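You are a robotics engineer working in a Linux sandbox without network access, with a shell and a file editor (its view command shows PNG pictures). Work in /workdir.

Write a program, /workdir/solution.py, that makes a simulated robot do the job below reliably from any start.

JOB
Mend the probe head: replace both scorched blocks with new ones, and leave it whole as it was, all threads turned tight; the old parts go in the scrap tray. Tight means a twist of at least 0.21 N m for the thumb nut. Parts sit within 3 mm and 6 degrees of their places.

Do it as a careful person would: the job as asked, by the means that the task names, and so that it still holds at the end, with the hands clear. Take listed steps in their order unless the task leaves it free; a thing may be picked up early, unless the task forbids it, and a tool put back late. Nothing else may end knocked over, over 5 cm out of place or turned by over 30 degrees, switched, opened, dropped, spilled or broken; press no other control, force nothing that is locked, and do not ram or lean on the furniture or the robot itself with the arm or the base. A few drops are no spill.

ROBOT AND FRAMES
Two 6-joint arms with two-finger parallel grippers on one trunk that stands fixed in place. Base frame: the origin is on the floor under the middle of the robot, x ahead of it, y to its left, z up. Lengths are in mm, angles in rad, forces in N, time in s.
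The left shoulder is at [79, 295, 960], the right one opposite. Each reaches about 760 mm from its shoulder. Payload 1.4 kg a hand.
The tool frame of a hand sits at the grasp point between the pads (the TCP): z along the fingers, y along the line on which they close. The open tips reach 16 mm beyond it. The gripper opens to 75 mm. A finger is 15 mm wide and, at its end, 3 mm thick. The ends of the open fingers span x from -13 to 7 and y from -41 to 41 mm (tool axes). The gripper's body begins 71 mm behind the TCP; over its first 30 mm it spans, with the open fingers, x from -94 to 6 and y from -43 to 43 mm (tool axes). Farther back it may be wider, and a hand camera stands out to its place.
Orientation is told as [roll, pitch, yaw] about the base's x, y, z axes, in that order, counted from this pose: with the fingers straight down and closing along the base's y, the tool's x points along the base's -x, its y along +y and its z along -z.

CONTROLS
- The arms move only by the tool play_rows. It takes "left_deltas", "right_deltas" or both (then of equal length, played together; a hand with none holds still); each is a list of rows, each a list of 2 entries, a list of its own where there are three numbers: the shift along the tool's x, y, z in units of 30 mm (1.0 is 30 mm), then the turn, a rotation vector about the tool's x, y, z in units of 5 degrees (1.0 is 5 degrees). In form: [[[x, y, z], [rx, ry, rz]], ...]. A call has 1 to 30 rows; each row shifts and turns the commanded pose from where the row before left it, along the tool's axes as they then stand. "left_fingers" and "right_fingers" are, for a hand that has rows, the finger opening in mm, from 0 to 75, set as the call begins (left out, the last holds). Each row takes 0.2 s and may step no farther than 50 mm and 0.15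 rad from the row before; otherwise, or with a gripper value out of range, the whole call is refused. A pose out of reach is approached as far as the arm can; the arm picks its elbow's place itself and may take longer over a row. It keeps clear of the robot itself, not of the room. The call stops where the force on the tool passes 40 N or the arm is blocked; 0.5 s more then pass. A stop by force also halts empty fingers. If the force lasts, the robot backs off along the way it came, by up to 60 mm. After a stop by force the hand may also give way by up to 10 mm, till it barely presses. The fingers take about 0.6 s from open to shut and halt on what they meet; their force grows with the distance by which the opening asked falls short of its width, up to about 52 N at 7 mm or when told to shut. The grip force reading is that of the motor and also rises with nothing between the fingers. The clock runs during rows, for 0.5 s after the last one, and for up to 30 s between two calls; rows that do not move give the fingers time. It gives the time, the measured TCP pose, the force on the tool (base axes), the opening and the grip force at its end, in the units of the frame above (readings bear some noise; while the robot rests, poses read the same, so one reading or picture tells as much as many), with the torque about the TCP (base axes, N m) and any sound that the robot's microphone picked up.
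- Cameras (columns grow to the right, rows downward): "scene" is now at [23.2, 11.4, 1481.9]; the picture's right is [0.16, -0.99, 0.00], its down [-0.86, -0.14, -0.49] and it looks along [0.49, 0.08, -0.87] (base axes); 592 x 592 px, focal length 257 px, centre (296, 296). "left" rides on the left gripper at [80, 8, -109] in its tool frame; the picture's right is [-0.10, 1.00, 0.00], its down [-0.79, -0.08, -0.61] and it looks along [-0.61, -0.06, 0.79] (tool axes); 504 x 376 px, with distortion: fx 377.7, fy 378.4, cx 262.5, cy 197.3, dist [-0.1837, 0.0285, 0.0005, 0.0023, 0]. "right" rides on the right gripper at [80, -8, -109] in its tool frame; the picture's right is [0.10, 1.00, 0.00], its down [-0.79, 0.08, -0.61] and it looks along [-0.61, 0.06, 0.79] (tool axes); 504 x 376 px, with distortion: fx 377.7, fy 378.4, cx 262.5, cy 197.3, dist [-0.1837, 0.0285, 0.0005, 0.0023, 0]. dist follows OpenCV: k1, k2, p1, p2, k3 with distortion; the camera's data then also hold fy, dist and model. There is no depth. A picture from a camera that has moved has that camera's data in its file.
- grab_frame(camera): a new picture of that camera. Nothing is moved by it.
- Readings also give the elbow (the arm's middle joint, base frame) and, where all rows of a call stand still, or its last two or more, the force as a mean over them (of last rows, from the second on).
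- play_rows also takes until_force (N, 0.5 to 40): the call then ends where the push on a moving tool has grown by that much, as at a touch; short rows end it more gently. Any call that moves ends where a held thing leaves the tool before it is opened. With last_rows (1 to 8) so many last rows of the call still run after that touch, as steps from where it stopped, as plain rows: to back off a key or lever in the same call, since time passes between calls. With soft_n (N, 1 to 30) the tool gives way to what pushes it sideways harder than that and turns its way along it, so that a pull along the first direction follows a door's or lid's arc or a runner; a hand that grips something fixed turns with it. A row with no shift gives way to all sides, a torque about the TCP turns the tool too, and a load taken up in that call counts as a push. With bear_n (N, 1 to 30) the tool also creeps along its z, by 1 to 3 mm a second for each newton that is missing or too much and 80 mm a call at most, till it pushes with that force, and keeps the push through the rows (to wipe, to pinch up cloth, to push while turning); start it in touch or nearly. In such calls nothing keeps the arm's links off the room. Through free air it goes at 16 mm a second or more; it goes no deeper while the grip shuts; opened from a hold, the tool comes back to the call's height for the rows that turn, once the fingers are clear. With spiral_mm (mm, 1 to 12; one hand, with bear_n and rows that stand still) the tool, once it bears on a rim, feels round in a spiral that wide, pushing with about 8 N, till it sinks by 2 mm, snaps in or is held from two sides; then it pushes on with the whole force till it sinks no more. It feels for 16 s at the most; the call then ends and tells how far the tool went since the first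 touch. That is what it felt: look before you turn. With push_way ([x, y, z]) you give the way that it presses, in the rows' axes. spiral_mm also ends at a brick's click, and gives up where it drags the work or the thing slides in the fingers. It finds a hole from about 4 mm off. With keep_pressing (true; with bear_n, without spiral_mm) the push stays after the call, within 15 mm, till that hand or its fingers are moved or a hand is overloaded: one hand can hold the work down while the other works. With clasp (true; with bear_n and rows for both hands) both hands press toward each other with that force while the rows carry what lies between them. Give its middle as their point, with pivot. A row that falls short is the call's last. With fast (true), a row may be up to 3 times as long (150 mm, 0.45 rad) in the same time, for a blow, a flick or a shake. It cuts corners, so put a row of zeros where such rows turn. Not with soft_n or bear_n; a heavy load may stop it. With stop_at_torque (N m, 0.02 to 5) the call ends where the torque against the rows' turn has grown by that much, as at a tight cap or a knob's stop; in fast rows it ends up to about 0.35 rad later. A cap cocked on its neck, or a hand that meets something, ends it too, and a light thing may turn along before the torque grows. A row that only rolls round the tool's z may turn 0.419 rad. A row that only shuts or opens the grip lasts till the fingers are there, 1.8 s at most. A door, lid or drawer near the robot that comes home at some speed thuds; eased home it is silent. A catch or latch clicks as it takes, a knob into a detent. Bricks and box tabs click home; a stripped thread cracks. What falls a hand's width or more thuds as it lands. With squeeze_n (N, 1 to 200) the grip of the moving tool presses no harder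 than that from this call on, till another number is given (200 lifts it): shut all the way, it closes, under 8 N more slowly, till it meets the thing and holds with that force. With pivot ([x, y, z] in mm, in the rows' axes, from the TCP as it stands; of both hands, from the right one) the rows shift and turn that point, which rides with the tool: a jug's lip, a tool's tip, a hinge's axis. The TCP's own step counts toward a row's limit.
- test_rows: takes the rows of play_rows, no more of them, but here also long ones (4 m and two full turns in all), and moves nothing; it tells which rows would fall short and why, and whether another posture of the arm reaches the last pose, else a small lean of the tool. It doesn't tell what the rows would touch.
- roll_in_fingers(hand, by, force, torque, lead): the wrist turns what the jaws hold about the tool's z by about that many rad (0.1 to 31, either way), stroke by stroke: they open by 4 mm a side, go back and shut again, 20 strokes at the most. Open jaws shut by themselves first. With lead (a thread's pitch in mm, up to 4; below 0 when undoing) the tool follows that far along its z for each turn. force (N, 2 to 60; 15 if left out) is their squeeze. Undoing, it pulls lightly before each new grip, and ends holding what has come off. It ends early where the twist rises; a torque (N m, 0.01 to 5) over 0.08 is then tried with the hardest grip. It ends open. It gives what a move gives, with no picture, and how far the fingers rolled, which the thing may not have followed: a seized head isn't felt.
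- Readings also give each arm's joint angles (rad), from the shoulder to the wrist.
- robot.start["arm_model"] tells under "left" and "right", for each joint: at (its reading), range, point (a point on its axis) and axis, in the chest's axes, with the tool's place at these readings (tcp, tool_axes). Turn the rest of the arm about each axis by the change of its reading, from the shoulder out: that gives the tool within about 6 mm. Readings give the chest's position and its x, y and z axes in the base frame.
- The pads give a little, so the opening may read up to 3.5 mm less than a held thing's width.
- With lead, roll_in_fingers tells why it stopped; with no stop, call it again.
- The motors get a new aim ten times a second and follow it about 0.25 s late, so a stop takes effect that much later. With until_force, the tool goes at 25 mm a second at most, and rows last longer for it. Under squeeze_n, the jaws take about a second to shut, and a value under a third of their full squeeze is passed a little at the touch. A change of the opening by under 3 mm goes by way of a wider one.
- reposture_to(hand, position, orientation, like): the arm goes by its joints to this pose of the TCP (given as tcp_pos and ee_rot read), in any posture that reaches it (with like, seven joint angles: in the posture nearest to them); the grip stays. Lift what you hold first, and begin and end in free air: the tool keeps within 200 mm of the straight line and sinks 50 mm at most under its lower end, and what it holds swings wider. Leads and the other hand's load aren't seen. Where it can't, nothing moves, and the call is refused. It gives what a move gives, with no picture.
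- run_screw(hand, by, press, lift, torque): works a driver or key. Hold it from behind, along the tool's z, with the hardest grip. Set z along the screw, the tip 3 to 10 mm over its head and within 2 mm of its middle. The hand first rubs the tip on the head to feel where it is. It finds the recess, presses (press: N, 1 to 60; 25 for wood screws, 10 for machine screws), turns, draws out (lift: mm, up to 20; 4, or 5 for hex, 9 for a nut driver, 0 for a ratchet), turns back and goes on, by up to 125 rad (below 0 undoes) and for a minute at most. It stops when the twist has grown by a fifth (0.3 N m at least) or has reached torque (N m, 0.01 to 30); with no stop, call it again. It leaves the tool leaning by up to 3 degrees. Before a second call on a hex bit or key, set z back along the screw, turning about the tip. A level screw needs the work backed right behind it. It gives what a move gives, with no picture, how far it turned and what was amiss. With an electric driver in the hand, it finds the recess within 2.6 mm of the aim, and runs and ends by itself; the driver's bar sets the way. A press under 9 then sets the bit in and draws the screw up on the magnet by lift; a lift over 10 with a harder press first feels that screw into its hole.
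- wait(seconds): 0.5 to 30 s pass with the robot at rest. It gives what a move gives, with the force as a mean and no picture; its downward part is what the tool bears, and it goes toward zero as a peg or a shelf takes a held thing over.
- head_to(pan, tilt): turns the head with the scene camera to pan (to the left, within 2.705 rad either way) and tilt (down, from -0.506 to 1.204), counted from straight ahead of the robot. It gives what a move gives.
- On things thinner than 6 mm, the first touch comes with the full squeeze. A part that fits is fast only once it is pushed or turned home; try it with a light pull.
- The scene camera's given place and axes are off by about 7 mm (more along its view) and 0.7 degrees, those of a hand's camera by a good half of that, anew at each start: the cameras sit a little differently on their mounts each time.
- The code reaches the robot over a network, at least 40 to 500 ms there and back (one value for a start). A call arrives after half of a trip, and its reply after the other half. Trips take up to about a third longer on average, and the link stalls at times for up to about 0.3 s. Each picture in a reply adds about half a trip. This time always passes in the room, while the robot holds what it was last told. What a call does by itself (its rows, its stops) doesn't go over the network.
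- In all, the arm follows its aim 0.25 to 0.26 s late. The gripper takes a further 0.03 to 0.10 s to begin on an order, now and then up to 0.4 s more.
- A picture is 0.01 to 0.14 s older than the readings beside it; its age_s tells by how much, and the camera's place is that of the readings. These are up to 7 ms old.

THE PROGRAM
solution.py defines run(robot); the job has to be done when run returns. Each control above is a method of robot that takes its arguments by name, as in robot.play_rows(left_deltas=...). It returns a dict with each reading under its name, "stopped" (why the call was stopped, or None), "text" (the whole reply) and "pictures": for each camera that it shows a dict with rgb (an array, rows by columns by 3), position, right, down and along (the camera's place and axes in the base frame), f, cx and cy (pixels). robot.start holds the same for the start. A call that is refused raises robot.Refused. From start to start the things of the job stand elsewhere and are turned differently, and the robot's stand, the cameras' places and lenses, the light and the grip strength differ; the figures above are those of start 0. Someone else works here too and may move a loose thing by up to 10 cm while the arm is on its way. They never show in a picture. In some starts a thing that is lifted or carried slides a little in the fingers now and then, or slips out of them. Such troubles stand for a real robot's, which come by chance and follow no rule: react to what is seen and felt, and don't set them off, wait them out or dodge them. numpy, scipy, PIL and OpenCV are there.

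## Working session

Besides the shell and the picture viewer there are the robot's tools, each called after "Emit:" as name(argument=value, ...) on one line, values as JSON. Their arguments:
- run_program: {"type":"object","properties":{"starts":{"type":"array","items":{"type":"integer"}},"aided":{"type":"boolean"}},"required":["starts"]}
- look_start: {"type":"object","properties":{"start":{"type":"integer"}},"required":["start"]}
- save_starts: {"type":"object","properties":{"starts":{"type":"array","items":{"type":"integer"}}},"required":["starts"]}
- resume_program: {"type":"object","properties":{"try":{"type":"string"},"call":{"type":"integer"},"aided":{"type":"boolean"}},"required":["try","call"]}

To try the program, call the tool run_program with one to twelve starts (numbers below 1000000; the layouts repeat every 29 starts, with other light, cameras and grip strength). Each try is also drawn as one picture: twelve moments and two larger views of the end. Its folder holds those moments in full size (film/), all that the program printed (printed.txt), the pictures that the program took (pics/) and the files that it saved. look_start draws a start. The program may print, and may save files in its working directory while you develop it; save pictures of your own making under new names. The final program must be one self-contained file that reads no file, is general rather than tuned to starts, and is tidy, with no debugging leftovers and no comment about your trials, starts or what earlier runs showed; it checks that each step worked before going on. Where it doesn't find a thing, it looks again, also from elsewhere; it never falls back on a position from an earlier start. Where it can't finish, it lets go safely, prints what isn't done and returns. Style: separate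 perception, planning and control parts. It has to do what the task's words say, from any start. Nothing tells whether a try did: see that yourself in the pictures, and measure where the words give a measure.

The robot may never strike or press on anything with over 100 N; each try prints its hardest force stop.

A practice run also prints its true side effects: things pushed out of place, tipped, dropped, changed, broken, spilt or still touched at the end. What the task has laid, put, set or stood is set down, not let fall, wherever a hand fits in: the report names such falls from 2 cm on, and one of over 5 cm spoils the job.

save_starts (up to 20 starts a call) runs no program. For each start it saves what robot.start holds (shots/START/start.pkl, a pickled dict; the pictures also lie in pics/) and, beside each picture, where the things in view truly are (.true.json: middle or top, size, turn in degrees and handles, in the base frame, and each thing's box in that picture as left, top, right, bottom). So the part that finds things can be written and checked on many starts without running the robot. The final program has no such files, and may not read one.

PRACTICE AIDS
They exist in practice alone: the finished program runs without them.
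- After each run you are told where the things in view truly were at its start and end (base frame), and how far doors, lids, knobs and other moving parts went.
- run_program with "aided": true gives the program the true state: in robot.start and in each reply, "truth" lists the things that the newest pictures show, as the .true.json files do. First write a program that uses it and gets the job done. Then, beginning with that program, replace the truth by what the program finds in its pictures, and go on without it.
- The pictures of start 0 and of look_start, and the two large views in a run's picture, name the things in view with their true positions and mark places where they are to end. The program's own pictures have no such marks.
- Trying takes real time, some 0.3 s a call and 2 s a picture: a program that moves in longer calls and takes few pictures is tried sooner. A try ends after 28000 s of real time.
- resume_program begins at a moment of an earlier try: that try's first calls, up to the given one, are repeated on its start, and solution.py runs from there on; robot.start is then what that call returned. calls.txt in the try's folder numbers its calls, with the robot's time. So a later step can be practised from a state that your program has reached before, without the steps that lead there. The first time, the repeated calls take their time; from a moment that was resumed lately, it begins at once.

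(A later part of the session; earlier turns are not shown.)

```bash
cd /workdir && wc -l src/*.py dev/*.py && cat src/a_geometry.py src/b_vision.py src/c_models.py
```

```text
   104 src/a_geometry.py
   304 src/b_vision.py
   147 src/c_models.py
   210 src/d_finding.py
   157 src/e_kinematics.py
   228 src/f_planning.py
   135 src/g_grasps.py
   164 src/h_arm.py
   428 src/i_skills.py
    27 src/j_job.py
    14 dev/a_tmp.py
    41 dev/ba.py
    23 dev/dl.py
    19 dev/lagj.py
    22 dev/lagk.py
    32 dev/lagm.py
    12 dev/layouts.py
     9 dev/lg.py
   135 dev/mock.py
    15 dev/mont.py
    39 dev/plan1.py
    12 dev/rec.py
    20 dev/t1.py
    11 dev/t10.py
    12 dev/t11.py
    28 dev/t12.py
    14 dev/t13.py
    18 dev/t14.py
     4 dev/t15.py
     7 dev/t2.py
    26 dev/t3.py
    19 dev/t4.py
    65 dev/t5.py
    27 dev/t6.py
    27 dev/t7.py
    24 dev/t8.py
    13 dev/t9.py
    19 dev/truths.py
    42 dev/wrap.py
    34 dev/x1.py
    82 dev/xlib.py
  2769 total
import itertools
import math

import cv2
import numpy as np
from scipy.spatial.transform import Rotation

# =============================================================================
# Geometry. Lengths are in mm, poses are 4 x 4 matrices.
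# =============================================================================

UP = np.array([0.0, 0.0, 1.0])
FINGERS_DOWN = np.diag([-1.0, 1.0, -1.0])
DEG = math.pi / 180


def pose(position=(0, 0, 0), axes=None):
    matrix = np.eye(4)
    matrix[:3, 3] = position
    if axes is not None:
        matrix[:3, :3] = axes
    return matrix


def poses(positions, axes):
    """An array of poses from arrays of positions and of axes."""
    positions, axes = np.asarray(positions, float), np.asarray(axes, float)
    matrices = np.tile(np.eye(4), np.broadcast_shapes(positions.shape[:-1], axes.shape[:-2]) + (1, 1))
    matrices[..., :3, 3], matrices[..., :3, :3] = positions, axes
    return matrices


def rotate(axes, vectors):
    return (axes @ np.asarray(vectors, float)[..., None])[..., 0]


def spins(axis, angles):
    """Turn matrices about one axis, for an array of angles."""
    cross = np.cross(np.eye(3), axis)
    angles = np.asarray(angles)[..., None, None]
    return np.eye(3) + np.sin(angles) * cross + (1 - np.cos(angles)) * (cross @ cross)


def planar(positions, yaws):
    return poses(positions, spins(UP, yaws))


def inverse(matrices):
    axes = np.swapaxes(matrices[..., :3, :3], -1, -2)
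    return poses(-rotate(axes, matrices[..., :3, 3]), axes)


def apply(matrix, points):
    return np.asarray(points, float) @ matrix[:3, :3].T + matrix[:3, 3]


def turn(vector):
    return Rotation.from_rotvec(np.array(vector, float)).as_matrix()


def turn_vector(axes):
    return Rotation.from_matrix(axes[:3, :3]).as_rotvec()


def upright(position, yaw=0.0):
    return pose(position, turn(UP * yaw))


def yaw_of(matrix):
    return math.atan2(matrix[1, 0], matrix[0, 0])


def lean_of(matrix):
    return math.acos(min(1.0, max(-1.0, matrix[2, 2])))


def wrap(angle, period=2 * math.pi):
    return (angle + period / 2) % period - period / 2


def shifted(matrices, shift):
    return poses(matrices[..., :3, 3] + shift, matrices[..., :3, :3])


def unit(vectors):
    return vectors / np.maximum(np.linalg.norm(vectors, axis=-1, keepdims=True), 1e-9)


def twist_pose(twist):
    """The small motion given by a shift and a turn about the origin."""
    spin = turn(twist[3:])
    return pose(turn(twist[3:] / 2) @ twist[:3], spin)


def freedom(frame, shifts, turns):
    """Twists (6 x n) along and about the axes of a frame, one standard deviation each."""
    shifts, turns = np.broadcast_to(shifts, 3), np.broadcast_to(turns, 3)
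    columns = []
    for axis, shift, angle in zip(frame[:3, :3].T, shifts, turns):
        if shift:
            columns.append(np.r_[axis, 0, 0, 0] * shift)
        if angle:
            columns.append(np.r_[np.cross(frame[:3, 3], axis), axis] * angle)
    return np.array(columns).T
# =============================================================================
# Perception, part 1: pictures, and fitting the edges of a known shape to them
# =============================================================================

# Colours as (log red/green, log blue/green), with the cast taken out: the middle and the spread.
COLOURS = {
    "orange": ((0.52, -1.05), (0.22, 0.50)),
    "brass": ((0.28, -1.20), (0.22, 0.55)),
    "beige": ((0.04, -0.27), (0.11, 0.15)),
    "grey": ((0.00, 0.00), (0.13, 0.14)),
    "brown": ((0.23, -0.34), (0.14, 0.22)),
    "blue": ((-0.70, 0.48), (0.42, 0.135)),
    "bench": ((-0.37, 0.19), (0.21, 0.11)),
    "green": ((-0.95, -0.60), (0.45, 0.27)),
    "red": ((1.30, -0.08), (0.50, 0.35)),
    "dark": ((0.02, -0.03), (0.22, 0.20)),
}


class Picture:
    """One camera picture with its lens and its colour maps."""

    def __init__(self, data, balance=((0.0, 0.0), 70.0)):
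        self.rgb = np.asarray(data["rgb"], np.float32)
        self.height, self.width = self.rgb.shape[:2]
        self.focal = np.array([data["f"], data.get("fy", data["f"])], float)
        self.centre = np.array([data["cx"], data["cy"]], float)
        self.dist = np.array(data.get("dist", np.zeros(5)), float)
        axes = np.column_stack([data["right"], data["down"], data["along"]])
        self.given_pose = pose(data["position"], Rotation.from_matrix(axes).as_matrix())
        self.smooth = cv2.GaussianBlur(self.rgb, (0, 0), 0.7)
        logs = np.log(self.smooth + 4.0)
        self.chroma = np.dstack([logs[..., 0] - logs[..., 1], logs[..., 2] - logs[..., 1]])
        self.balance = self.bench_balance() or balance
        self.chroma -= np.float32(self.balance[0])
        self.hidden = np.zeros((self.height, self.width), bool)
        self.maps = {}

    def bench_balance(self):
        """The picture's colour cast and the brightness of the bench; None if it shows too little of that."""
        colours, middle = self.chroma[::3, ::3].reshape(-1, 2), COLOURS["bench"][0]
        for window in (0.24, 0.18, 0.12):
            near = np.linalg.norm(colours - middle, axis=1) < window
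            if near.mean() < 0.06:
                return None
            middle = np.median(colours[near], axis=0)
        return middle - COLOURS["bench"][0], float(np.median(self.smooth[::3, ::3].mean(axis=2).ravel()[near]))

    def colour(self, name):
        """How well each pixel matches a colour, from 0 to 1."""
        if name not in self.maps:
            middle, spread = COLOURS[name]
            far = (((self.chroma - np.float32(middle)) / np.float32(spread)) ** 2).sum(axis=2)
            if name in ("dark", "brown"):
                far = far + (self.smooth.mean(axis=2) / (65 if name == "dark" else 1.15 * self.balance[1])) ** 4
            self.maps[name] = 1 / (1 + (far / 2) ** 2)
        return self.maps[name]

    def project(self, points):
        """Pixels of points given in the camera's frame."""
        flat = points[..., :2] / np.maximum(points[..., 2:], 1.0)
        flat = flat * np.minimum(1, 1.3 / np.maximum(np.linalg.norm(flat, axis=-1, keepdims=True), 1e-9)) \
            if self.dist.any() else flat
        x, y = flat[..., 0], flat[..., 1]
        k1, k2, p1, p2, k3 = self.dist
        r2 = x * x + y * y
        radial = 1 + r2 * (k1 + r2 * (k2 + r2 * k3))
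        bent = np.stack([x * radial + 2 * p1 * x * y + p2 * (r2 + 2 * x * x),
                         y * radial + 2 * p2 * x * y + p1 * (r2 + 2 * y * y)], axis=-1)
        return bent * self.focal + self.centre

    def rays(self, pixels):
        """Directions in the camera's frame that the pixels look along."""
        matrix = np.array([[self.focal[0], 0, self.centre[0]], [0, self.focal[1], self.centre[1]], [0, 0, 1]])
        flat = cv2.undistortPointsIter(np.asarray(pixels, float).reshape(-1, 1, 2), matrix, self.dist, None, None,
                                       (cv2.TERM_CRITERIA_COUNT, 15, 0)).reshape(-1, 2)
        return np.column_stack([flat, np.ones(len(flat))])

    def shows(self, pixels, border=3):
        """Which pixels lie in the picture and clear of the fingers."""
        x, y = np.rint(pixels[..., 0]).astype(int), np.rint(pixels[..., 1]).astype(int)
        inside = (x >= border) & (y >= border) & (x < self.width - border) & (y < self.height - border)
        return inside & ~self.hidden[np.clip(y, 0, self.height - 1), np.clip(x, 0, self.width - 1)]

    def motion(self, points, twists):
        """Pixel shifts (n x 2 x k) of the points under each of the twists."""
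        moves = twists[:3].T[None] + np.cross(twists[3:].T[None], points[:, None])
        return (self.project(points[:, None] + 0.01 * moves) - self.project(points)[:, None]).transpose(0, 2, 1) * 100


def sample(image, pixels):
    pixels = np.asarray(pixels, np.float32)
    grid = pixels.reshape(len(pixels), -1, 2)
    values = cv2.remap(image, grid[..., 0], grid[..., 1], cv2.INTER_LINEAR, borderMode=cv2.BORDER_REPLICATE)
    return values.reshape(pixels.shape[:-1] + image.shape[2:])


class Shape:
    """Points on the edges of a rigid thing, and the convex solids that it is made of.

    Each point has the edge's direction, the normals of the two faces that meet there, the ways into
    those faces, and the thing's colour.
    """

    FIELDS = ("points", "along", "normals", "inward", "colours", "alone")

    def __init__(self):
        self.points, self.along = np.zeros((0, 3)), np.zeros((0, 3))
        self.normals, self.inward = np.zeros((0, 2, 3)), np.zeros((0, 2, 3))
        self.colours, self.alone = np.zeros(0, object), np.zeros(0, bool)
        self.solids = []

    def edge(self, start, end, normals, inward, colour, alone, step):
        start, end = np.array(start, float), np.array(end, float)
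        count = max(1, round(np.linalg.norm(end - start) / step))
        part = Shape()
        part.points = start + np.outer((np.arange(count) + 0.5) / count, end - start)
        part.along = np.tile(unit(end - start), (count, 1))
        part.normals, part.inward = np.tile(normals, (count, 1, 1)), np.tile(inward, (count, 1, 1))
        part.colours, part.alone = np.full(count, colour, object), np.full(count, alone)
        return self.add(part)

    def prism(self, outline, low, high, colour, edges="top bottom sides", hole=False, alone=True, step=3.0,
              corner=0.0):
        """An upright prism over a counter-clockwise outline. Alone: its surroundings have another colour."""
        outline = np.column_stack([outline, np.zeros(len(outline))])
        ways = unit(np.roll(outline, -1, axis=0) - outline)
        outward = np.cross(ways, UP) * (-1 if hole else 1)
        for i, (a, b) in enumerate(zip(outline, np.roll(outline, -1, axis=0))):
            a_in, b_in, out = a + ways[i] * corner, b - ways[i] * corner, outward[i]
            if "top" in edges:
                second = np.zeros(3) if hole else out
                self.edge(a_in + UP * high, b_in + UP * high, [UP, second], [-out, -UP], colour, alone, step)
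            if "bottom" in edges:
                self.edge(a_in + UP * low, b_in + UP * low, [-UP, out], [-out, UP], colour, alone, step)
            if "sides" in edges:
                self.edge(a + UP * (low + 1), a + UP * (high - 1), [outward[i - 1], out], [-ways[i - 1], ways[i]],
                          colour, alone, step)
        if not hole:
            normals = np.vstack([outward, UP, -UP])
            self.solids.append((normals, np.r_[(outward * outline).sum(axis=1), high, -low]))
        return self

    def box(self, length, width, low, high, x=0.0, y=0.0):
        """A solid with no edges to look for."""
        return self.prism(rectangle(length, width, x, y), low, high, None, "")

    def add(self, other, place=None, only_hiding=False):
        place = np.eye(4) if place is None else place
        axes = place[:3, :3].T
        if not only_hiding:
            moved = (apply(place, other.points), other.along @ axes, other.normals @ axes, other.inward @ axes,
                     other.colours, other.alone)
            for field, values in zip(self.FIELDS, moved):
                setattr(self, field, np.concatenate([getattr(self, field), values]))
        self.solids += [(n @ axes, d + n @ axes @ place[:3, 3]) for n, d in other.solids]
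        return self

    def hides(self, eye, points, skin=0.4):
        """Which points a solid hides from the eye."""
        hidden = np.zeros(len(points), bool)
        for normals, offsets in self.solids:
            room = offsets - skin - normals @ eye
            rate = (points - eye) @ normals.T
            with np.errstate(divide="ignore", invalid="ignore"):
                cross = room / rate
            enter = np.where(rate < 0, cross, 0).max(axis=1)
            leave = np.where(rate >= 0, cross, 1).min(axis=1)
            hidden |= np.maximum(enter, 0) < np.minimum(leave, 1)
        return hidden


def rectangle(length, width, x=0.0, y=0.0):
    return np.array([[-1, -1], [1, -1], [1, 1], [-1, 1]]) * [length / 2, width / 2] + [x, y]


def circle(radius, x=0.0, y=0.0, sides=20):
    angles = np.arange(sides) * 2 * math.pi / sides
    return np.column_stack([np.cos(angles), np.sin(angles)]) * radius + [x, y]


def ring(length, width, height=0.0, step=10.0):
    """Points round a rectangle."""
    corners = rectangle(length, width)
    sides = [np.linspace(a, b, max(2, round(np.linalg.norm(b - a) / step)), endpoint=False)
             for a, b in zip(corners, np.roll(corners, -1, axis=0))]
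    return np.column_stack([np.vstack(sides), np.full(sum(map(len, sides)), height)])


class Outline:
    """The edge points of a shape that a picture should show, for one pose in the camera's frame."""

    def __init__(self, picture, shape, place, border=3):
        eye = inverse(place)[:3, 3]
        facing = np.einsum("nfk,nk->nf", shape.normals, unit(eye - shape.points))
        front = facing > 0.12
        points = apply(place, shape.points)
        pixels = picture.project(points)
        keep = front.any(axis=1) & (points[:, 2] > 25) & (picture.shows(pixels, border) if border else True)
        index = np.flatnonzero(keep)
        index = index[~shape.hides(eye, shape.points[index])]
        self.index, self.points, self.pixels = index, points[index], pixels[index]
        self.crease = front[index].all(axis=1)
        self.colours, self.alone = shape.colours[index], shape.alone[index] & ~self.crease
        self.along = unit(picture.project(apply(place, shape.points[index] + shape.along[index])) - self.pixels)
        across = self.along[:, ::-1] * [1, -1]
        inward = shape.inward[index, facing[index].argmax(axis=1)]
        inner = picture.project(apply(place, shape.points[index] + inward)) - self.pixels
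        self.across = across * np.where((across * inner).sum(axis=1) > 0, -1, 1)[:, None]

    def __len__(self):
        return len(self.index)

    def edges_near(self, picture, reach, count=3):
        """Offsets along each outward normal of the likeliest picture edges, and their strengths."""
        steps = np.arange(-reach - 3, reach + 4, dtype=np.float32)
        lines = self.pixels[:, None] + steps[None, :, None] * self.across[:, None]
        profile = sum(sample(picture.smooth, lines + side * self.along[:, None]) for side in (-1.2, 0, 1.2)) / 3
        match = np.zeros(lines.shape[:2], np.float32)
        for name in set(self.colours):
            chosen = self.colours == name
            match[chosen] = sample(picture.colour(name), lines[chosen])
        slope = np.linalg.norm(profile[:, 2:] - profile[:, :-2], axis=2)
        contrast = slope[:, 2:-2] / (profile[:, 3:-3].mean(axis=2) + 25)
        inner, outer = np.maximum(match[:, :-6], match[:, 1:-5]), match[:, 6:]
        fits = inner * np.where(self.crease[:, None], outer, np.where(self.alone[:, None], 1 - 0.8 * outer, 1))
        before, here, after = slope[:, 1:-3], slope[:, 2:-2], slope[:, 3:-1]
        peak = (here >= before) & (here > after) & picture.shows(lines[:, 3:-3], 2)
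        strength = peak * fits * contrast ** 2 / (contrast ** 2 + 0.12 ** 2)
        offsets = steps[3:-3] + 0.5 * (before - after) / np.minimum(before - 2 * here + after, -1e-6)
        best = np.argsort(-strength, axis=1)[:, :count]
        strength = np.take_along_axis(strength, best, 1)
        return np.where(strength > 0, np.take_along_axis(offsets, best, 1), 0), strength


class Fit:
    """A shape's pose in the camera's frame, with the measures of how far it can be trusted."""

    def __init__(self, place, support, count, information, outline=None, offsets=None, weights=None):
        self.place, self.support, self.count, self.information = place, support, count, information
        self.outline, self.offsets, self.weights = outline, offsets, weights


def search_shape(picture, shape, place, twists, rounds=4, tries=1200):
    """Finds a shape roughly, by drawing poses and keeping those whose outline sits on its colours."""
    random = np.random.default_rng(0)
    spread = np.eye(twists.shape[1])
    total = np.zeros(twists.shape[1])
    start = place
    for _ in range(rounds):
        outline = Outline(picture, shape, place, border=0)
        chosen = np.flatnonzero(outline.alone & (np.abs(outline.pixels - picture.centre) < picture.width * 0.6).all(1))
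        if len(chosen) < 8:
            break
        chosen = random.permutation(chosen)[:220]
        motion = picture.motion(outline.points[chosen], twists)
        draws = random.normal(size=(tries, len(total))) @ spread.T
        draws[0] = 0
        moves = np.einsum("nak,tk->nta", motion, draws)
        gap = float(np.clip(0.22 * np.sqrt((moves ** 2).mean()), 1.5, 6))
        pixels = outline.pixels[chosen, None] + moves
        step = gap * outline.across[chosen, None]
        score = np.zeros(pixels.shape[:2])
        for name in set(outline.colours[chosen]):
            rows = outline.colours[chosen] == name
            blurred = cv2.GaussianBlur(picture.colour(name), (0, 0), gap * 0.6)
            score[rows] = sample(blurred, pixels[rows] - step[rows]) - sample(blurred, pixels[rows] + step[rows])
        score = np.where(picture.shows(pixels), score, 0.1).mean(axis=0) - 0.003 * ((draws + total) ** 2).sum(axis=1)
        elite = draws[np.argsort(-score)[:tries // 40]]
        middle = elite[:tries // 150].mean(axis=0)
        total = total + middle
        spread = np.linalg.cholesky(1.3 * np.cov(elite.T).reshape(len(total), -1) + 0.03 * spread @ spread.T)
        place = twist_pose(twists @ total) @ start
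    return place


def fit_shape(picture, shape, guess, twists, start=None, reaches=(12, 6, 4)):
    """Draws a shape's edges onto those of the picture. The twists tell how far the guess may be off."""
    size = twists.shape[1]
    values = np.zeros(size)
    if start is not None:
        change = start @ inverse(guess)
        spin = turn_vector(change)
        values = np.linalg.lstsq(twists, np.r_[turn(-spin / 2) @ change[:3, 3], spin], rcond=None)[0]
    result = Fit(guess, 0.0, 0, np.eye(size))
    for reach in reaches:
        outline = Outline(picture, shape, twist_pose(twists @ values) @ guess)
        if len(outline) < 6:
            return Fit(guess, 0.0, 0, np.eye(size))
        offsets, strength = outline.edges_near(picture, reach)
        slopes = np.einsum("na,nak->nk", outline.across, picture.motion(outline.points, twists))
        change = np.zeros(size)
        for window in np.geomspace(reach / 2, max(0.8, reach / 6), 6):
            misses = offsets - (slopes @ change)[:, None]
            weights = strength * np.exp(-0.5 * (misses / window) ** 2)
            weights /= weights.sum(axis=1, keepdims=True) + 0.12
            trust = 1 / (1.5 + 0.5 * window ** 2)
            information = trust * (slopes.T * weights.sum(axis=1)) @ slopes + np.eye(size)
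            change = np.linalg.solve(information, trust * slopes.T @ (weights * offsets).sum(axis=1) - values)
        values = values + change
        found = weights.sum(axis=1)
        result = Fit(twist_pose(twists @ values) @ guess, float(found.mean()), float(found.sum()), information,
                     outline, (weights * offsets).sum(axis=1) / np.maximum(found, 1e-6), found)
    return result
# =============================================================================
# Perception, part 2: the shapes of the parts and of the fingers
# The head's frame: x along the row of sockets, y away from its label, z up from the bench.
# Each loose part has its origin in the middle of its underside.
# =============================================================================

BENCH_Z = 720.0
BASE_TOP = 15.0
PLATE_SIZE, PLATE_SEAT = (224.0, 52.0, 8.0), 33.0
NUT_RADIUS, NUT_HEIGHT, NUT_SEAT = 14.66, 17.0, 41.0
STUD_X, STUD_TOP = (-94.0, 94.0), 51.0
PITCH, THREAD_TOP = 1.25, 49.3
SOCKET_X = (-57.0, -19.0, 19.0, 57.0)
BLOCK_BODY, BLOCK_FOOT, BLOCK_HEIGHT, BLOCK_SEAT = (30.0, 24.0, 16.0), (22.0, 14.0, 7.0), 38.0, 8.0
TRAY_SIZES, TRAY_FLOOR, TRAY_WALL = {"red": (110.0, 150.0, 30.0), "green": (100.0, 150.0, 16.0)}, 4.0, 5.0
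LEAFLET_WIDTH, LEAFLET_FRONT, LEAFLET_TOP, LEAFLET_BACK = 420.0, (-96.0, 0.0), (38.0, 265.0), (96.0, 0.0)
FULL_OPENING = 75.0
PAD = np.array([-1.0, 0.0, 10.5])

# The outlines of the right hand's fingers as its camera sees them, when shut; the left hand is their mirror image.
FINGER_OUTLINES = (
    (-1, [[-43.6, -1.4, -26.0], [-8.8, 0.3, 14.2], [3.9, -0.1, 18.4], [5.6, -2.5, 17.7], [5.5, -7.6, -10.3],
          [5.5, -22.3, -45.8], [4.1, -24.4, -49.6], [3.5, -24.8, -63.8]],
     [[5.0, -26.0, -100.0], [5.0, 38.0, -100.0], [5.0, 38.0, -59.0], [5.0, -1.0, -59.0]]),
    (1, [[-49.5, 2.2, -32.4], [-7.1, -0.1, 15.2], [5.5, 0.3, 17.5], [4.9, 3.6, 17.8], [6.0, 7.4, -10.2],
         [6.2, 24.9, -52.5], [4.8, 26.3, -57.4]],
     [[-60.0, 27.0, -70.0], [-70.0, 1.0, -60.0]]),
)


def base_shape():
    shape = Shape().prism(rectangle(236, 100), 6, BASE_TOP, "beige", "top", corner=4)
    shape.prism(rectangle(236, 115, 0, -7.5), 0, 5.7, "grey", "top", corner=2, step=4)
    return shape.prism(rectangle(280, 24), 0, 3, "grey", "top", corner=1)


def plate_shape():
    shape = Shape().prism(rectangle(*PLATE_SIZE[:2]), 0, PLATE_SIZE[2], "orange", "top bottom", corner=4)
    for x in SOCKET_X:
        shape.prism(rectangle(25.6, 13.6, x), 0, PLATE_SIZE[2], "orange", "top", hole=True, corner=2)
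    return shape


def stud_shape():
    shape = Shape().prism(circle(4.0, sides=8), PLATE_SEAT, STUD_TOP, None, "")
    return shape.prism(circle(9.5, sides=8), BASE_TOP, PLATE_SEAT, None, "")


def socket_shape():
    return Shape().prism(rectangle(22.8, 14.8), BLOCK_SEAT, BASE_TOP, "beige", "top", hole=True, alone=False, corner=1)


def nut_shape():
    shape = Shape().prism(circle(NUT_RADIUS, sides=24), 0, NUT_HEIGHT, "brass", "top bottom", alone=False)
    return shape.prism(circle(4.3, sides=12), 0, NUT_HEIGHT, "brass", "top", hole=True, alone=False)


def block_shape(colour):
    low, high = BLOCK_FOOT[2], BLOCK_FOOT[2] + BLOCK_BODY[2]
    shape = Shape().prism(rectangle(*BLOCK_BODY[:2]), low, high, colour, corner=1.5, step=2)
    return shape.box(*BLOCK_FOOT[:2], 0, low).box(21, 9, high, BLOCK_HEIGHT)


def tray_shape(colour):
    length, width, height = TRAY_SIZES[colour]
    shape = Shape().prism(rectangle(length, width), 0, height, colour, "top bottom", corner=8, step=5)
    shape.solids = []
    for way in (-1, 1):
        shape.box(length, TRAY_WALL, 0, height, y=way * (width - TRAY_WALL) / 2)
        shape.box(TRAY_WALL, width, 0, height, x=way * (length - TRAY_WALL) / 2)
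    return shape.box(length, width, 0, TRAY_FLOOR)


def leaflet_shape():
    """The standing leaflet: the edges of its face, and a solid round the face and its prop."""
    low, high, back = (np.r_[0, corner] for corner in (LEAFLET_FRONT, LEAFLET_TOP, LEAFLET_BACK))
    half, rise = np.array([LEAFLET_WIDTH / 2, 0, 0]), unit(high - low)
    face, rear = np.cross([1, 0, 0], rise), np.cross([1, 0, 0], unit(back - high))
    shape = Shape()
    corners = [low - half, low + half, high + half, high - half]
    for start, end in zip(corners, corners[1:] + corners[:1]):
        shape.edge(start, end, [face, np.zeros(3)], [np.cross(face, unit(end - start)), UP], "grey", False, 12)
    normals = np.array([face, rear, UP, [1, 0, 0], [-1, 0, 0], [0, -1, 0]])
    shape.solids = [(normals, np.array([face @ low + 0.2, rear @ back, high[2], half[0], half[0], -low[1]]))]
    return shape


class Form:
    """A kind of loose part: its shape and colour, and the box of its body by which it is gripped."""

    def __init__(self, shape, colour, size, bottom, height, tip_heights, grip_axes):
        self.shape, self.colour, self.size, self.height = shape, colour, np.array(size), height
        self.middle = UP * (bottom + size[2] / 2)
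        self.tip_heights, self.grip_axes = tip_heights, grip_axes
        self.corners = np.vstack([ring(size[0], size[1], bottom, 16), ring(*BLOCK_FOOT[:2], 0, 8)])


BASE, STUD, SOCKET, LEAFLET = base_shape(), stud_shape(), socket_shape(), leaflet_shape()
TRAYS = {colour: tray_shape(colour) for colour in TRAY_SIZES}
FORMS = {
    "nut": Form(nut_shape(), "brass", (28.5, 28.5, NUT_HEIGHT), 0, NUT_HEIGHT, (5.5,), (2,)),
    "plate": Form(plate_shape(), "orange", PLATE_SIZE, 0, PLATE_SIZE[2], (1.3,), (1,)),
    "old": Form(block_shape("brown"), "brown", BLOCK_BODY, BLOCK_FOOT[2], BLOCK_HEIGHT, (3.0, 6.5), (1, 0)),
    "new": Form(block_shape("blue"), "blue", BLOCK_BODY, BLOCK_FOOT[2], BLOCK_HEIGHT, (3.0, 6.5), (1, 0)),
}


def finger_polygons(side, opening):
    """For each finger, in the tool's frame: the corners of its clear outline and those of its root."""
    mirror = [1, 1 if side == "right" else -1, 1]
    return [[(np.array(corners) + [0, way * opening / 2, 0]) * mirror for corners in parts]
            for way, *parts in FINGER_OUTLINES]


def finger_shape(side, opening):
    shape = Shape()
    for corners, _ in finger_polygons(side, opening):
        middle = corners.mean(axis=0)
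        for start, end in zip(corners, corners[1:]):
            shape.edge(start, end, [[0.6, 0, -0.8], [0, 0, 0]], [unit(middle - (start + end) / 2), UP], "dark", True,
                       2.5)
    return shape


def hide_fingers(picture, side, opening, tool_in_camera):
    mask = np.zeros((picture.height, picture.width), np.uint8)
    for corners, root in finger_polygons(side, opening):
        ring = np.vstack([corners, root, corners[:1]])
        dense = np.concatenate([np.linspace(a, b, 6) for a, b in zip(ring, ring[1:])])
        cv2.fillPoly(mask, [np.rint(picture.project(apply(tool_in_camera, dense))).astype(np.int32)], 1)
    rail = picture.project(apply(tool_in_camera, [[0, 0, -70]]))[0, 1]
    mask[int(rail):] = 1
    picture.hidden = cv2.dilate(mask, np.ones((5, 5), np.uint8)) > 0


def find_tool(picture, side, opening, guess):
    """The tool's pose in the frame of its own camera, from the fingers' outlines."""
    shape = finger_shape(side, opening)
    twists = freedom(np.eye(4), (2.5, 2.5, 5), 0.3 * DEG)
    best = None
    for depth in (0, -8, 8, -15, 15):
        rough = search_shape(picture, shape, shifted(guess, UP * depth), twists)
        fit = fit_shape(picture, shape, guess, twists, rough)
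        best = fit if best is None or fit.support > best.support else best
        if best.support > 0.72:
            break
    return best
```

```bash
cd /workdir && cat src/d_finding.py src/e_kinematics.py
```

```text
# =============================================================================
# Perception, part 3: finding things in a picture whose camera pose is known
# =============================================================================


class View:
    """A picture and the pose of its camera in the base frame."""

    def __init__(self, picture, camera):
        self.picture, self.camera, self.fixed = picture, camera, False

    def pixels(self, points):
        """Where points appear, and whether the picture shows them."""
        local = apply(inverse(self.camera), points)
        pixels = self.picture.project(local)
        return pixels, self.picture.shows(pixels) & (local[..., 2] > 25)

    def on_level(self, pixels, height):
        """The points at this height above the bench that the pixels show."""
        rays = self.picture.rays(pixels) @ self.camera[:3, :3].T
        return self.camera[:3, 3] + rays * ((BENCH_Z + height - self.camera[2, 3]) / np.minimum(rays[:, 2:], -0.05))

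    def match(self, colour, points):
        """How well the picture matches a colour at the points; not a number where it doesn't show them."""
        if not np.size(points):
            return np.full(1, np.nan)
        pixels, shown = self.pixels(np.reshape(points, (-1, 3)))
        values = np.concatenate([sample(self.picture.colour(colour), pixels[first:first + 30000])
                                 for first in range(0, len(pixels), 30000)])
        return np.where(shown, values, np.nan).reshape(np.shape(points)[:-1])

    def share(self, colour, points):
        """The share of the shown points that have the colour, and the share of the points that are shown."""
        values = self.match(colour, points)
        shown = np.isfinite(values)
        return (values[shown] > 0.4).sum() / max(1, shown.sum()), shown.mean()

    def patches(self, colour, height):
        """The patches of a colour, each with its smallest rectangle at that height: pose, length and width."""
        mask = ((self.picture.colour(colour) > 0.5) & ~self.picture.hidden).astype(np.uint8)
        contours = cv2.findContours(mask, cv2.RETR_EXTERNAL, cv2.CHAIN_APPROX_NONE)[0]
        found = []
        for contour in sorted(contours, key=cv2.contourArea, reverse=True)[:25]:
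            if len(contour) < 8:
                continue
            points = self.on_level(contour[:, 0], height)
            middle, sides, angle = cv2.minAreaRect(points[:, :2].astype(np.float32))
            yaw = angle * DEG + (0 if sides[0] > sides[1] else math.pi / 2)
            found.append(Patch(upright([*middle, BENCH_Z], yaw), max(sides), min(sides), contour))
        return found

    def fit(self, shape, guess, shifts, turns, search=True):
        """Fits a shape near a guess; shifts and turns tell how far off that may be, in the base's axes."""
        to_camera = inverse(self.camera)
        twists = freedom(to_camera @ pose(guess[:3, 3]), shifts, turns)
        return self.fit_within(shape, guess, twists, search)

    def fit_within(self, shape, guess, twists, search=True):
        local = inverse(self.camera) @ guess
        best = fit_shape(self.picture, shape, local, twists)
        if search:
            rough = search_shape(self.picture, shape, local, twists)
            best = max(best, fit_shape(self.picture, shape, local, twists, rough), key=lambda fit: fit.support)
        best.place = self.camera @ best.place
        return best


class Patch:
    def __init__(self, place, length, width, contour):
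        self.place, self.length, self.width, self.contour = place, length, width, contour


def find_head(view):
    """The head's pose from its guard plate, or None. Its label faces the robot."""
    shape = base_shape().add(plate_shape(), pose(UP * PLATE_SEAT))
    best, best_score = None, 0.3
    for patch in view.patches("orange", PLATE_SEAT + 6):
        if not (170 < patch.length < 270 and 35 < patch.width < 85):
            continue
        guess = patch.place
        if guess[:3, 1] @ guess[:3, 3] < 0:
            guess = guess @ upright([0, 0, 0], math.pi)
        fit = view.fit(shape, guess, (5, 5, 0), (0, 0, 1.5 * DEG))
        score = min(fit.support + 0.2, view.share("bench", apply(fit.place, ring(300, 170)))[0])
        if score > best_score:
            best, best_score = fit.place, score
    return best


def fit_tray(view, colour, guess):
    """Fits a tray near a guess; None if it isn't there."""
    length, width, height = TRAY_SIZES[colour]
    inside = np.vstack([ring(length - 16, width - 16, height / 2), ring(length - 50, width - 50, height / 2)])
    fit = view.fit(TRAYS[colour], guess, (5, 5, 1), (0, 0, 4 * DEG))
    fit.support = 0.7 * fit.support + 0.3 * view.share(colour, apply(fit.place, inside))[0]
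    return fit if fit.support > 0.55 and fit.count > 20 else None


def find_tray(view, colour, near):
    """The best fit of a tray within reach of a point, or None. Part of the tray may be hidden."""
    (length, width, height), fits = TRAY_SIZES[colour], []
    for patch in view.patches(colour, height * 0.8):
        if not (70 < patch.length < 200 and 45 < patch.width < 140):
            continue
        if np.linalg.norm(patch.place[:2, 3] - near[:2]) > 450:
            continue
        for yaw, (long, wide) in ((math.pi / 2, (width, length)), (0.0, (length, width))):
            slack = np.maximum([long - patch.length, wide - patch.width], 0) / 2
            for ways in {(a * (slack[0] > 5), b * (slack[1] > 5)) for a in (-1, 1) for b in (-1, 1)}:
                fits.append(fit_tray(view, colour, patch.place @ upright([*(slack * ways), 0], yaw)))
    return max(filter(None, fits), key=lambda fit: fit.support, default=None)


def find_leaflet(view, head):
    """The pose of the leaflet behind the head, or None: pale inside, with the bench along its lower edges."""
    shape = leaflet_shape()
    low = shape.points[:, 2] < 130
    points, inward = shape.points[low][::2], shape.inward[low, 0][::2]
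    x, y, yaw = (grid.ravel() for grid in np.meshgrid(np.arange(-360, 361, 12), np.arange(130, 420, 9),
                                                      np.arange(-40, 41, 3) * DEG))
    places = head @ planar(np.column_stack([x, y, 0 * x]), yaw)
    scores = np.zeros(len(places))
    for way in (1, -1):
        probes = rotate(places[:, None, :3, :3], points + way * 9 * inward) + places[:, None, :3, 3]
        scores -= way * np.nan_to_num(view.match("bench", probes), nan=0.5).mean(axis=1)
    fits = [view.fit(shape, places[index], (8, 8, 4), (0.7 * DEG, 0.7 * DEG, 2 * DEG), search=False)
            for index in np.argsort(-scores)[:12]]
    best = max(fits, key=lambda fit: fit.support)
    return upright([*best.place[:2, 3], BENCH_Z], yaw_of(best.place)) if best.support > 0.45 else None


class BenchMap:
    """Where the bench was seen to be bare."""

    CELL = 4.0

    def __init__(self):
        self.corner = np.array([100.0, -800.0])
        x, y = np.meshgrid(np.arange(200), np.arange(400), indexing="ij")
        self.cells = np.dstack([x * self.CELL + self.corner[0], y * self.CELL + self.corner[1], 0 * x + BENCH_Z])
        self.bare = np.zeros(x.shape, bool)
        self.distance = np.zeros(x.shape, np.float32)

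    def add(self, view):
        self.set(self.bare | (np.nan_to_num(view.match("bench", self.cells)) > 0.3))

    def block(self, point, radius):
        self.set(self.bare & (np.linalg.norm(self.cells[..., :2] - point[:2], axis=-1) > radius))

    def set(self, bare):
        self.bare = bare
        smooth = cv2.medianBlur(np.pad(bare, 1).astype(np.uint8), 3)
        self.distance = cv2.distanceTransform(smooth, cv2.DIST_L2, 5)[1:-1, 1:-1] * self.CELL

    def room(self, points):
        """How far each point is from anything that isn't bare bench."""
        index = np.rint((np.asarray(points)[..., :2] - self.corner) / self.CELL).astype(int)
        index = np.clip(index, 0, np.array(self.bare.shape) - 1)
        return self.distance[index[..., 0], index[..., 1]]


def top_points(form):
    """Points on the top of a part's body, a little inside its edges."""
    top = form.middle[2] + form.size[2] / 2
    if form.size[0] == form.size[1]:
        return np.column_stack([circle(0.35 * form.size[0]), np.full(20, top)])
    return ring(form.size[0] - 5, form.size[1] - 5, top, 5)


def fit_resting(view, form, guess, others, shift=4.0, height=1.2, yaw=6 * DEG):
    """Fits a part that stands near a guess, among other solids; None if it isn't there."""
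    shape = Shape().add(form.shape).add(others, inverse(guess), only_hiding=True)
    round_part = form.size[0] == form.size[1]
    fit = view.fit(shape, guess, (shift, shift, height), (0.3 * DEG, 0.3 * DEG, 0 if round_part else yaw))
    points = apply(fit.place, top_points(form))
    coloured, shown = view.share(form.colour, points[~others.hides(view.camera[:3, 3], points)].reshape(-1, 3))
    return fit if fit.support > 0.45 and fit.count > 10 and coloured > 0.5 and shown > 0.3 else None


def find_resting(view, form, floor_at, others):
    """Every part of this form that the picture shows standing. floor_at tells the height that a place has."""
    found, (length, width, _) = [], form.size
    for patch in view.patches(form.colour, form.middle[2] + 5):
        if not (0.6 * length < patch.length < 1.25 * length + 35 and 0.5 * width < patch.width < 1.25 * width + 25):
            continue
        middle = patch.place[:3, 3] + UP * floor_at(patch.place[:3, 3])
        if others.hides(view.camera[:3, 3], middle[None] + form.middle)[0]:
            continue
        turns = (0,) if length == width or length > 2 * width else np.arange(0, 180, 30) * DEG
        fits = [fit_resting(view, form, upright(middle, yaw_of(patch.place) + angle), others, 4, 1.2, 10 * DEG)
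                for angle in turns]
        fit = max(filter(None, fits), key=lambda each: each.support, default=None)
        if fit and all(np.linalg.norm(fit.place[:3, 3] - other.place[:3, 3]) > 15 for other in found):
            found.append(fit)
    return found


def fit_held(view, form, tool, hold):
    """Fits a part between the fingers, where it can only slide and swing. Gives its pose in the tool's frame."""
    twists = freedom(inverse(view.camera) @ tool @ pose(PAD), (2.5, 0.5, 2.0), (0.8 * DEG, 3 * DEG, 0.8 * DEG))
    fit = view.fit_within(form.shape, tool @ hold, twists)
    return inverse(tool) @ fit.place if fit.support > 0.45 and fit.count > 8 else None


def nut_rise(view, seat, expected):
    """How far above its seat a nut is on its stud, or None if it isn't there."""
    form = FORMS["nut"]
    fit = view.fit(form.shape, shifted(seat, UP * expected), (0.5, 0.5, 3), 0.2 * DEG)
    there = fit.support > 0.4 and view.share("brass", apply(fit.place, top_points(form)))[0] > 0.5
    return max(0.0, fit.place[2, 3] - seat[2, 3]) if there else None
# =============================================================================
# Planning, part 1: the arms' kinematics, and how their readings differ from the truth
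# =============================================================================


def angle_about(axis, start, end):
    flat = (start * end).sum(-1) - (start * axis).sum(-1) * (end * axis).sum(-1)
    return np.arctan2((np.cross(start, end) * axis).sum(-1), flat)


def hand_pose(position, yaw, tilt=0.0):
    """Fingers down and pointing along the yaw by the tilt; they close level, across the yaw."""
    return poses(position, spins(UP, yaw) @ spins([0, -1, 0], tilt) @ FINGERS_DOWN)


class Linkage:
    """One arm's chain: a swivel, three parallel joints, and a wrist of two crossing ones."""

    def __init__(self, model, chest):
        self.used = [i for i, axis in enumerate(model["axis"]) if np.linalg.norm(axis) > 0.5]
        self.home = np.array(model["at"])[self.used]
        self.limits = np.array(model["range"])[self.used]
        self.points = apply(chest, np.array(model["point"])[self.used])
        self.axes = unit(np.array(model["axis"])[self.used] @ chest[:3, :3].T)
        self.tool = chest @ pose(model["tcp"], Rotation.from_matrix(np.transpose(model["tool_axes"])).as_matrix())
        self.wrist = self.points[5] + self.axes[5] * (self.axes[5] @ (self.points[4] - self.points[5]))
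        self.shoulder = self.points[0]

    def chain(self, joints):
        """The tool's pose, and a point on each joint's axis with that axis, for rows of joint angles."""
        joints = np.asarray(joints)
        axes, shift = np.eye(3), np.zeros(3)
        points, ways = [], []
        for i in range(6):
            step = spins(self.axes[i], joints[..., i] - self.home[i])
            shift = shift + rotate(axes, self.points[i] - step @ self.points[i])
            axes = axes @ step
            points.append(axes @ self.points[i] + shift)
            ways.append(axes @ self.axes[i])
        tool = np.tile(np.eye(4), joints.shape[:-1] + (1, 1))
        tool[..., :3, :3], tool[..., :3, 3] = axes @ self.tool[:3, :3], axes @ self.tool[:3, 3] + shift
        return tool, np.stack(points, -2), np.stack(ways, -2)

    def solve(self, tools):
        """Joint angles for rows of tool poses, and how far each lies inside the joints' ranges (rad)."""
        swivel, normal = self.axes[0], self.axes[1]
        change = tools[..., :3, :3] @ self.tool[:3, :3].T
        wrist = tools[..., :3, 3] + change @ (self.wrist - self.tool[:3, 3]) - self.shoulder
        first = angle_about(swivel, self.wrist - self.shoulder, wrist)
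        change, wrist = spins(swivel, -first) @ change, rotate(spins(swivel, -first), wrist) + self.shoulder
        last_axis = change @ self.axes[5]
        sense = np.sign(np.cross(normal, self.axes[5]) @ self.axes[4])
        pitch = angle_about(normal, self.axes[4], sense * np.cross(normal, last_axis))
        change = spins(normal, -pitch) @ change
        fifth = angle_about(self.axes[4], self.axes[5], change @ self.axes[5])
        sixth = angle_about(self.axes[5], self.axes[4], spins(self.axes[4], -fifth) @ change @ self.axes[4])
        span = wrist - spins(normal, pitch) @ (self.wrist - self.points[3]) - self.points[1]
        upper, fore = self.points[2] - self.points[1], self.points[3] - self.points[2]
        bend = ((span ** 2).sum(-1) - upper @ upper - fore @ fore) / (2 * np.linalg.norm(upper) * np.linalg.norm(fore))
        rest = angle_about(normal, upper, fore)
        third = np.sign(rest) * np.arccos(np.clip(bend, -1, 1)) - rest
        second = angle_about(normal, upper + spins(normal, third) @ fore, span)
        joints = self.home + np.stack([first, second, third, pitch - second - third, fifth, sixth], -1)
        middle = self.limits.mean(axis=1)
        joints = middle + wrap(joints - middle)
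        room = np.minimum(joints - self.limits[:, 0], self.limits[:, 1] - joints)
        room[..., 2] = np.minimum(room[..., 2], 0.4 * np.arccos(np.clip(bend, -1, 1)) - np.maximum(bend - 1, 0) * 5)
        return joints, room.min(axis=-1)


class ArmModel:
    """An arm's linkage, and what pictures have taught about how the tool's true pose differs from its readings."""

    SCATTER = np.r_[[0.9] * 3, [0.2 * DEG] * 3]

    def __init__(self, side, linkage):
        self.side, self.linkage = side, linkage
        size = self.features(linkage.home).shape[-1]
        self.information, self.evidence, self.weights = np.eye(size), np.zeros(size), np.zeros(size)
        self.local_error, self.local_place = np.zeros(6), linkage.tool

    def features(self, joints):
        """The error (shift, turn) at the tool for each cause: joint offsets, sag, the tool's and the arm's mount."""
        tool, points, ways = self.linkage.chain(joints)
        place, axes = tool[..., None, :3, 3], np.swapaxes(tool[..., :3, :3], -1, -2)
        joint = np.concatenate([np.cross(ways, place - points), ways], -1)
        world, none = np.broadcast_to(np.eye(3), axes.shape), np.zeros(axes.shape)
        causes = [joint * np.array([1, 1, 1.5, 2.5, 2.5, 3])[:, None] * DEG, joint * joint[..., 2:3] / 400 * DEG,
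                  np.concatenate([axes, none], -1), np.concatenate([none, axes], -1) * 0.3 * DEG,
                  np.concatenate([world, none], -1) * 8,
                  np.concatenate([np.cross(world, place - [400, 0, 780]), world], -1) * DEG]
        return np.swapaxes(np.concatenate(causes, -2), -1, -2)

    def error(self, joints, read):
        """The learnt error, with what the last picture showed beyond it while the hand stays near."""
        far = (np.linalg.norm(read[..., :3, 3] - self.local_place[:3, 3], axis=-1) / 120
               + np.linalg.norm(read[..., :3, :3] - self.local_place[:3, :3], axis=(-1, -2)))
        return self.features(joints) @ self.weights + np.exp(-far ** 2)[..., None] * self.local_error

    def doubt(self, joints):
        """A square root of the error's covariance."""
        features = self.features(joints)
        return np.linalg.cholesky(features @ np.linalg.solve(self.information, features.T) + np.diag(self.SCATTER ** 2))

    def learn(self, joints, read, error, information):
        features = self.features(joints)
        trust = np.linalg.solve(np.eye(6) + information @ np.diag(self.SCATTER ** 2), information)
        self.information += features.T @ trust @ features
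        self.evidence += features.T @ trust @ error
        self.weights = np.linalg.solve(self.information, self.evidence)
        self.local_error, self.local_place = error - features @ self.weights, read

    def true_pose(self, joints):
        read = self.linkage.chain(joints)[0]
        return corrected(read, self.error(joints, read))

    def aim(self, targets, rounds=3):
        """For true poses: the poses to command, their joint angles, and the room left in the joints."""
        read = np.array(targets)
        for _ in range(rounds):
            read = corrected(targets, -self.error(self.linkage.solve(read)[0], read))
        return (read, *self.linkage.solve(read))


def corrected(tools, errors):
    """Poses moved by errors (shift, turn about the pose's own origin) given in the base's axes."""
    tools = np.array(tools)
    tools[..., :3, 3] += errors[..., :3]
    spin = Rotation.from_rotvec(errors[..., 3:].reshape(-1, 3)).as_matrix().reshape(tools[..., :3, :3].shape)
    tools[..., :3, :3] = spin @ tools[..., :3, :3]
    return tools


def difference(target, start):
    """The error (shift, turn) that takes one pose to another."""
    return np.r_[target[:3, 3] - start[:3, 3], turn_vector(target[:3, :3] @ start[:3, :3].T)]


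def straight(start, end, step=20.0, angle=0.1):
    """Poses on the straight way to the end, without the start."""
    change = difference(end, start)
    count = max(1, math.ceil(max(np.linalg.norm(change[:3]) / step, np.linalg.norm(change[3:]) / angle)))
    return corrected(np.tile(start, (count, 1, 1)), np.outer(np.arange(1, count + 1) / count, change))


def paced(linkage, way, step, angle):
    """Rows along a way of poses: no quicker than the given steps or than suits the joints, and slowing at the end."""
    changes = np.array([difference(end, start) for start, end in zip(way, way[1:])])
    efforts = np.max([np.linalg.norm(changes[:, :3], axis=1) / step, np.linalg.norm(changes[:, 3:], axis=1) / angle,
                      np.abs(np.diff(linkage.solve(way)[0][:, :4], axis=0)).max(axis=1) / 0.11], axis=0) + 1e-6
    marks, speeds = np.r_[0, np.cumsum(efforts)], np.zeros(0)
    while speeds.sum() < marks[-1]:
        rows = np.arange(1, len(speeds) + 2)
        speeds = np.minimum(1, np.minimum(0.6 * rows, 0.34 * rows[::-1]))
    reached = np.cumsum(speeds) / speeds.sum() * marks[-1]
    index = np.clip(np.searchsorted(marks, reached) - 1, 0, len(efforts) - 1)
    return corrected(way[index], changes[index] * ((reached - marks[index]) / efforts[index])[:, None])
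```

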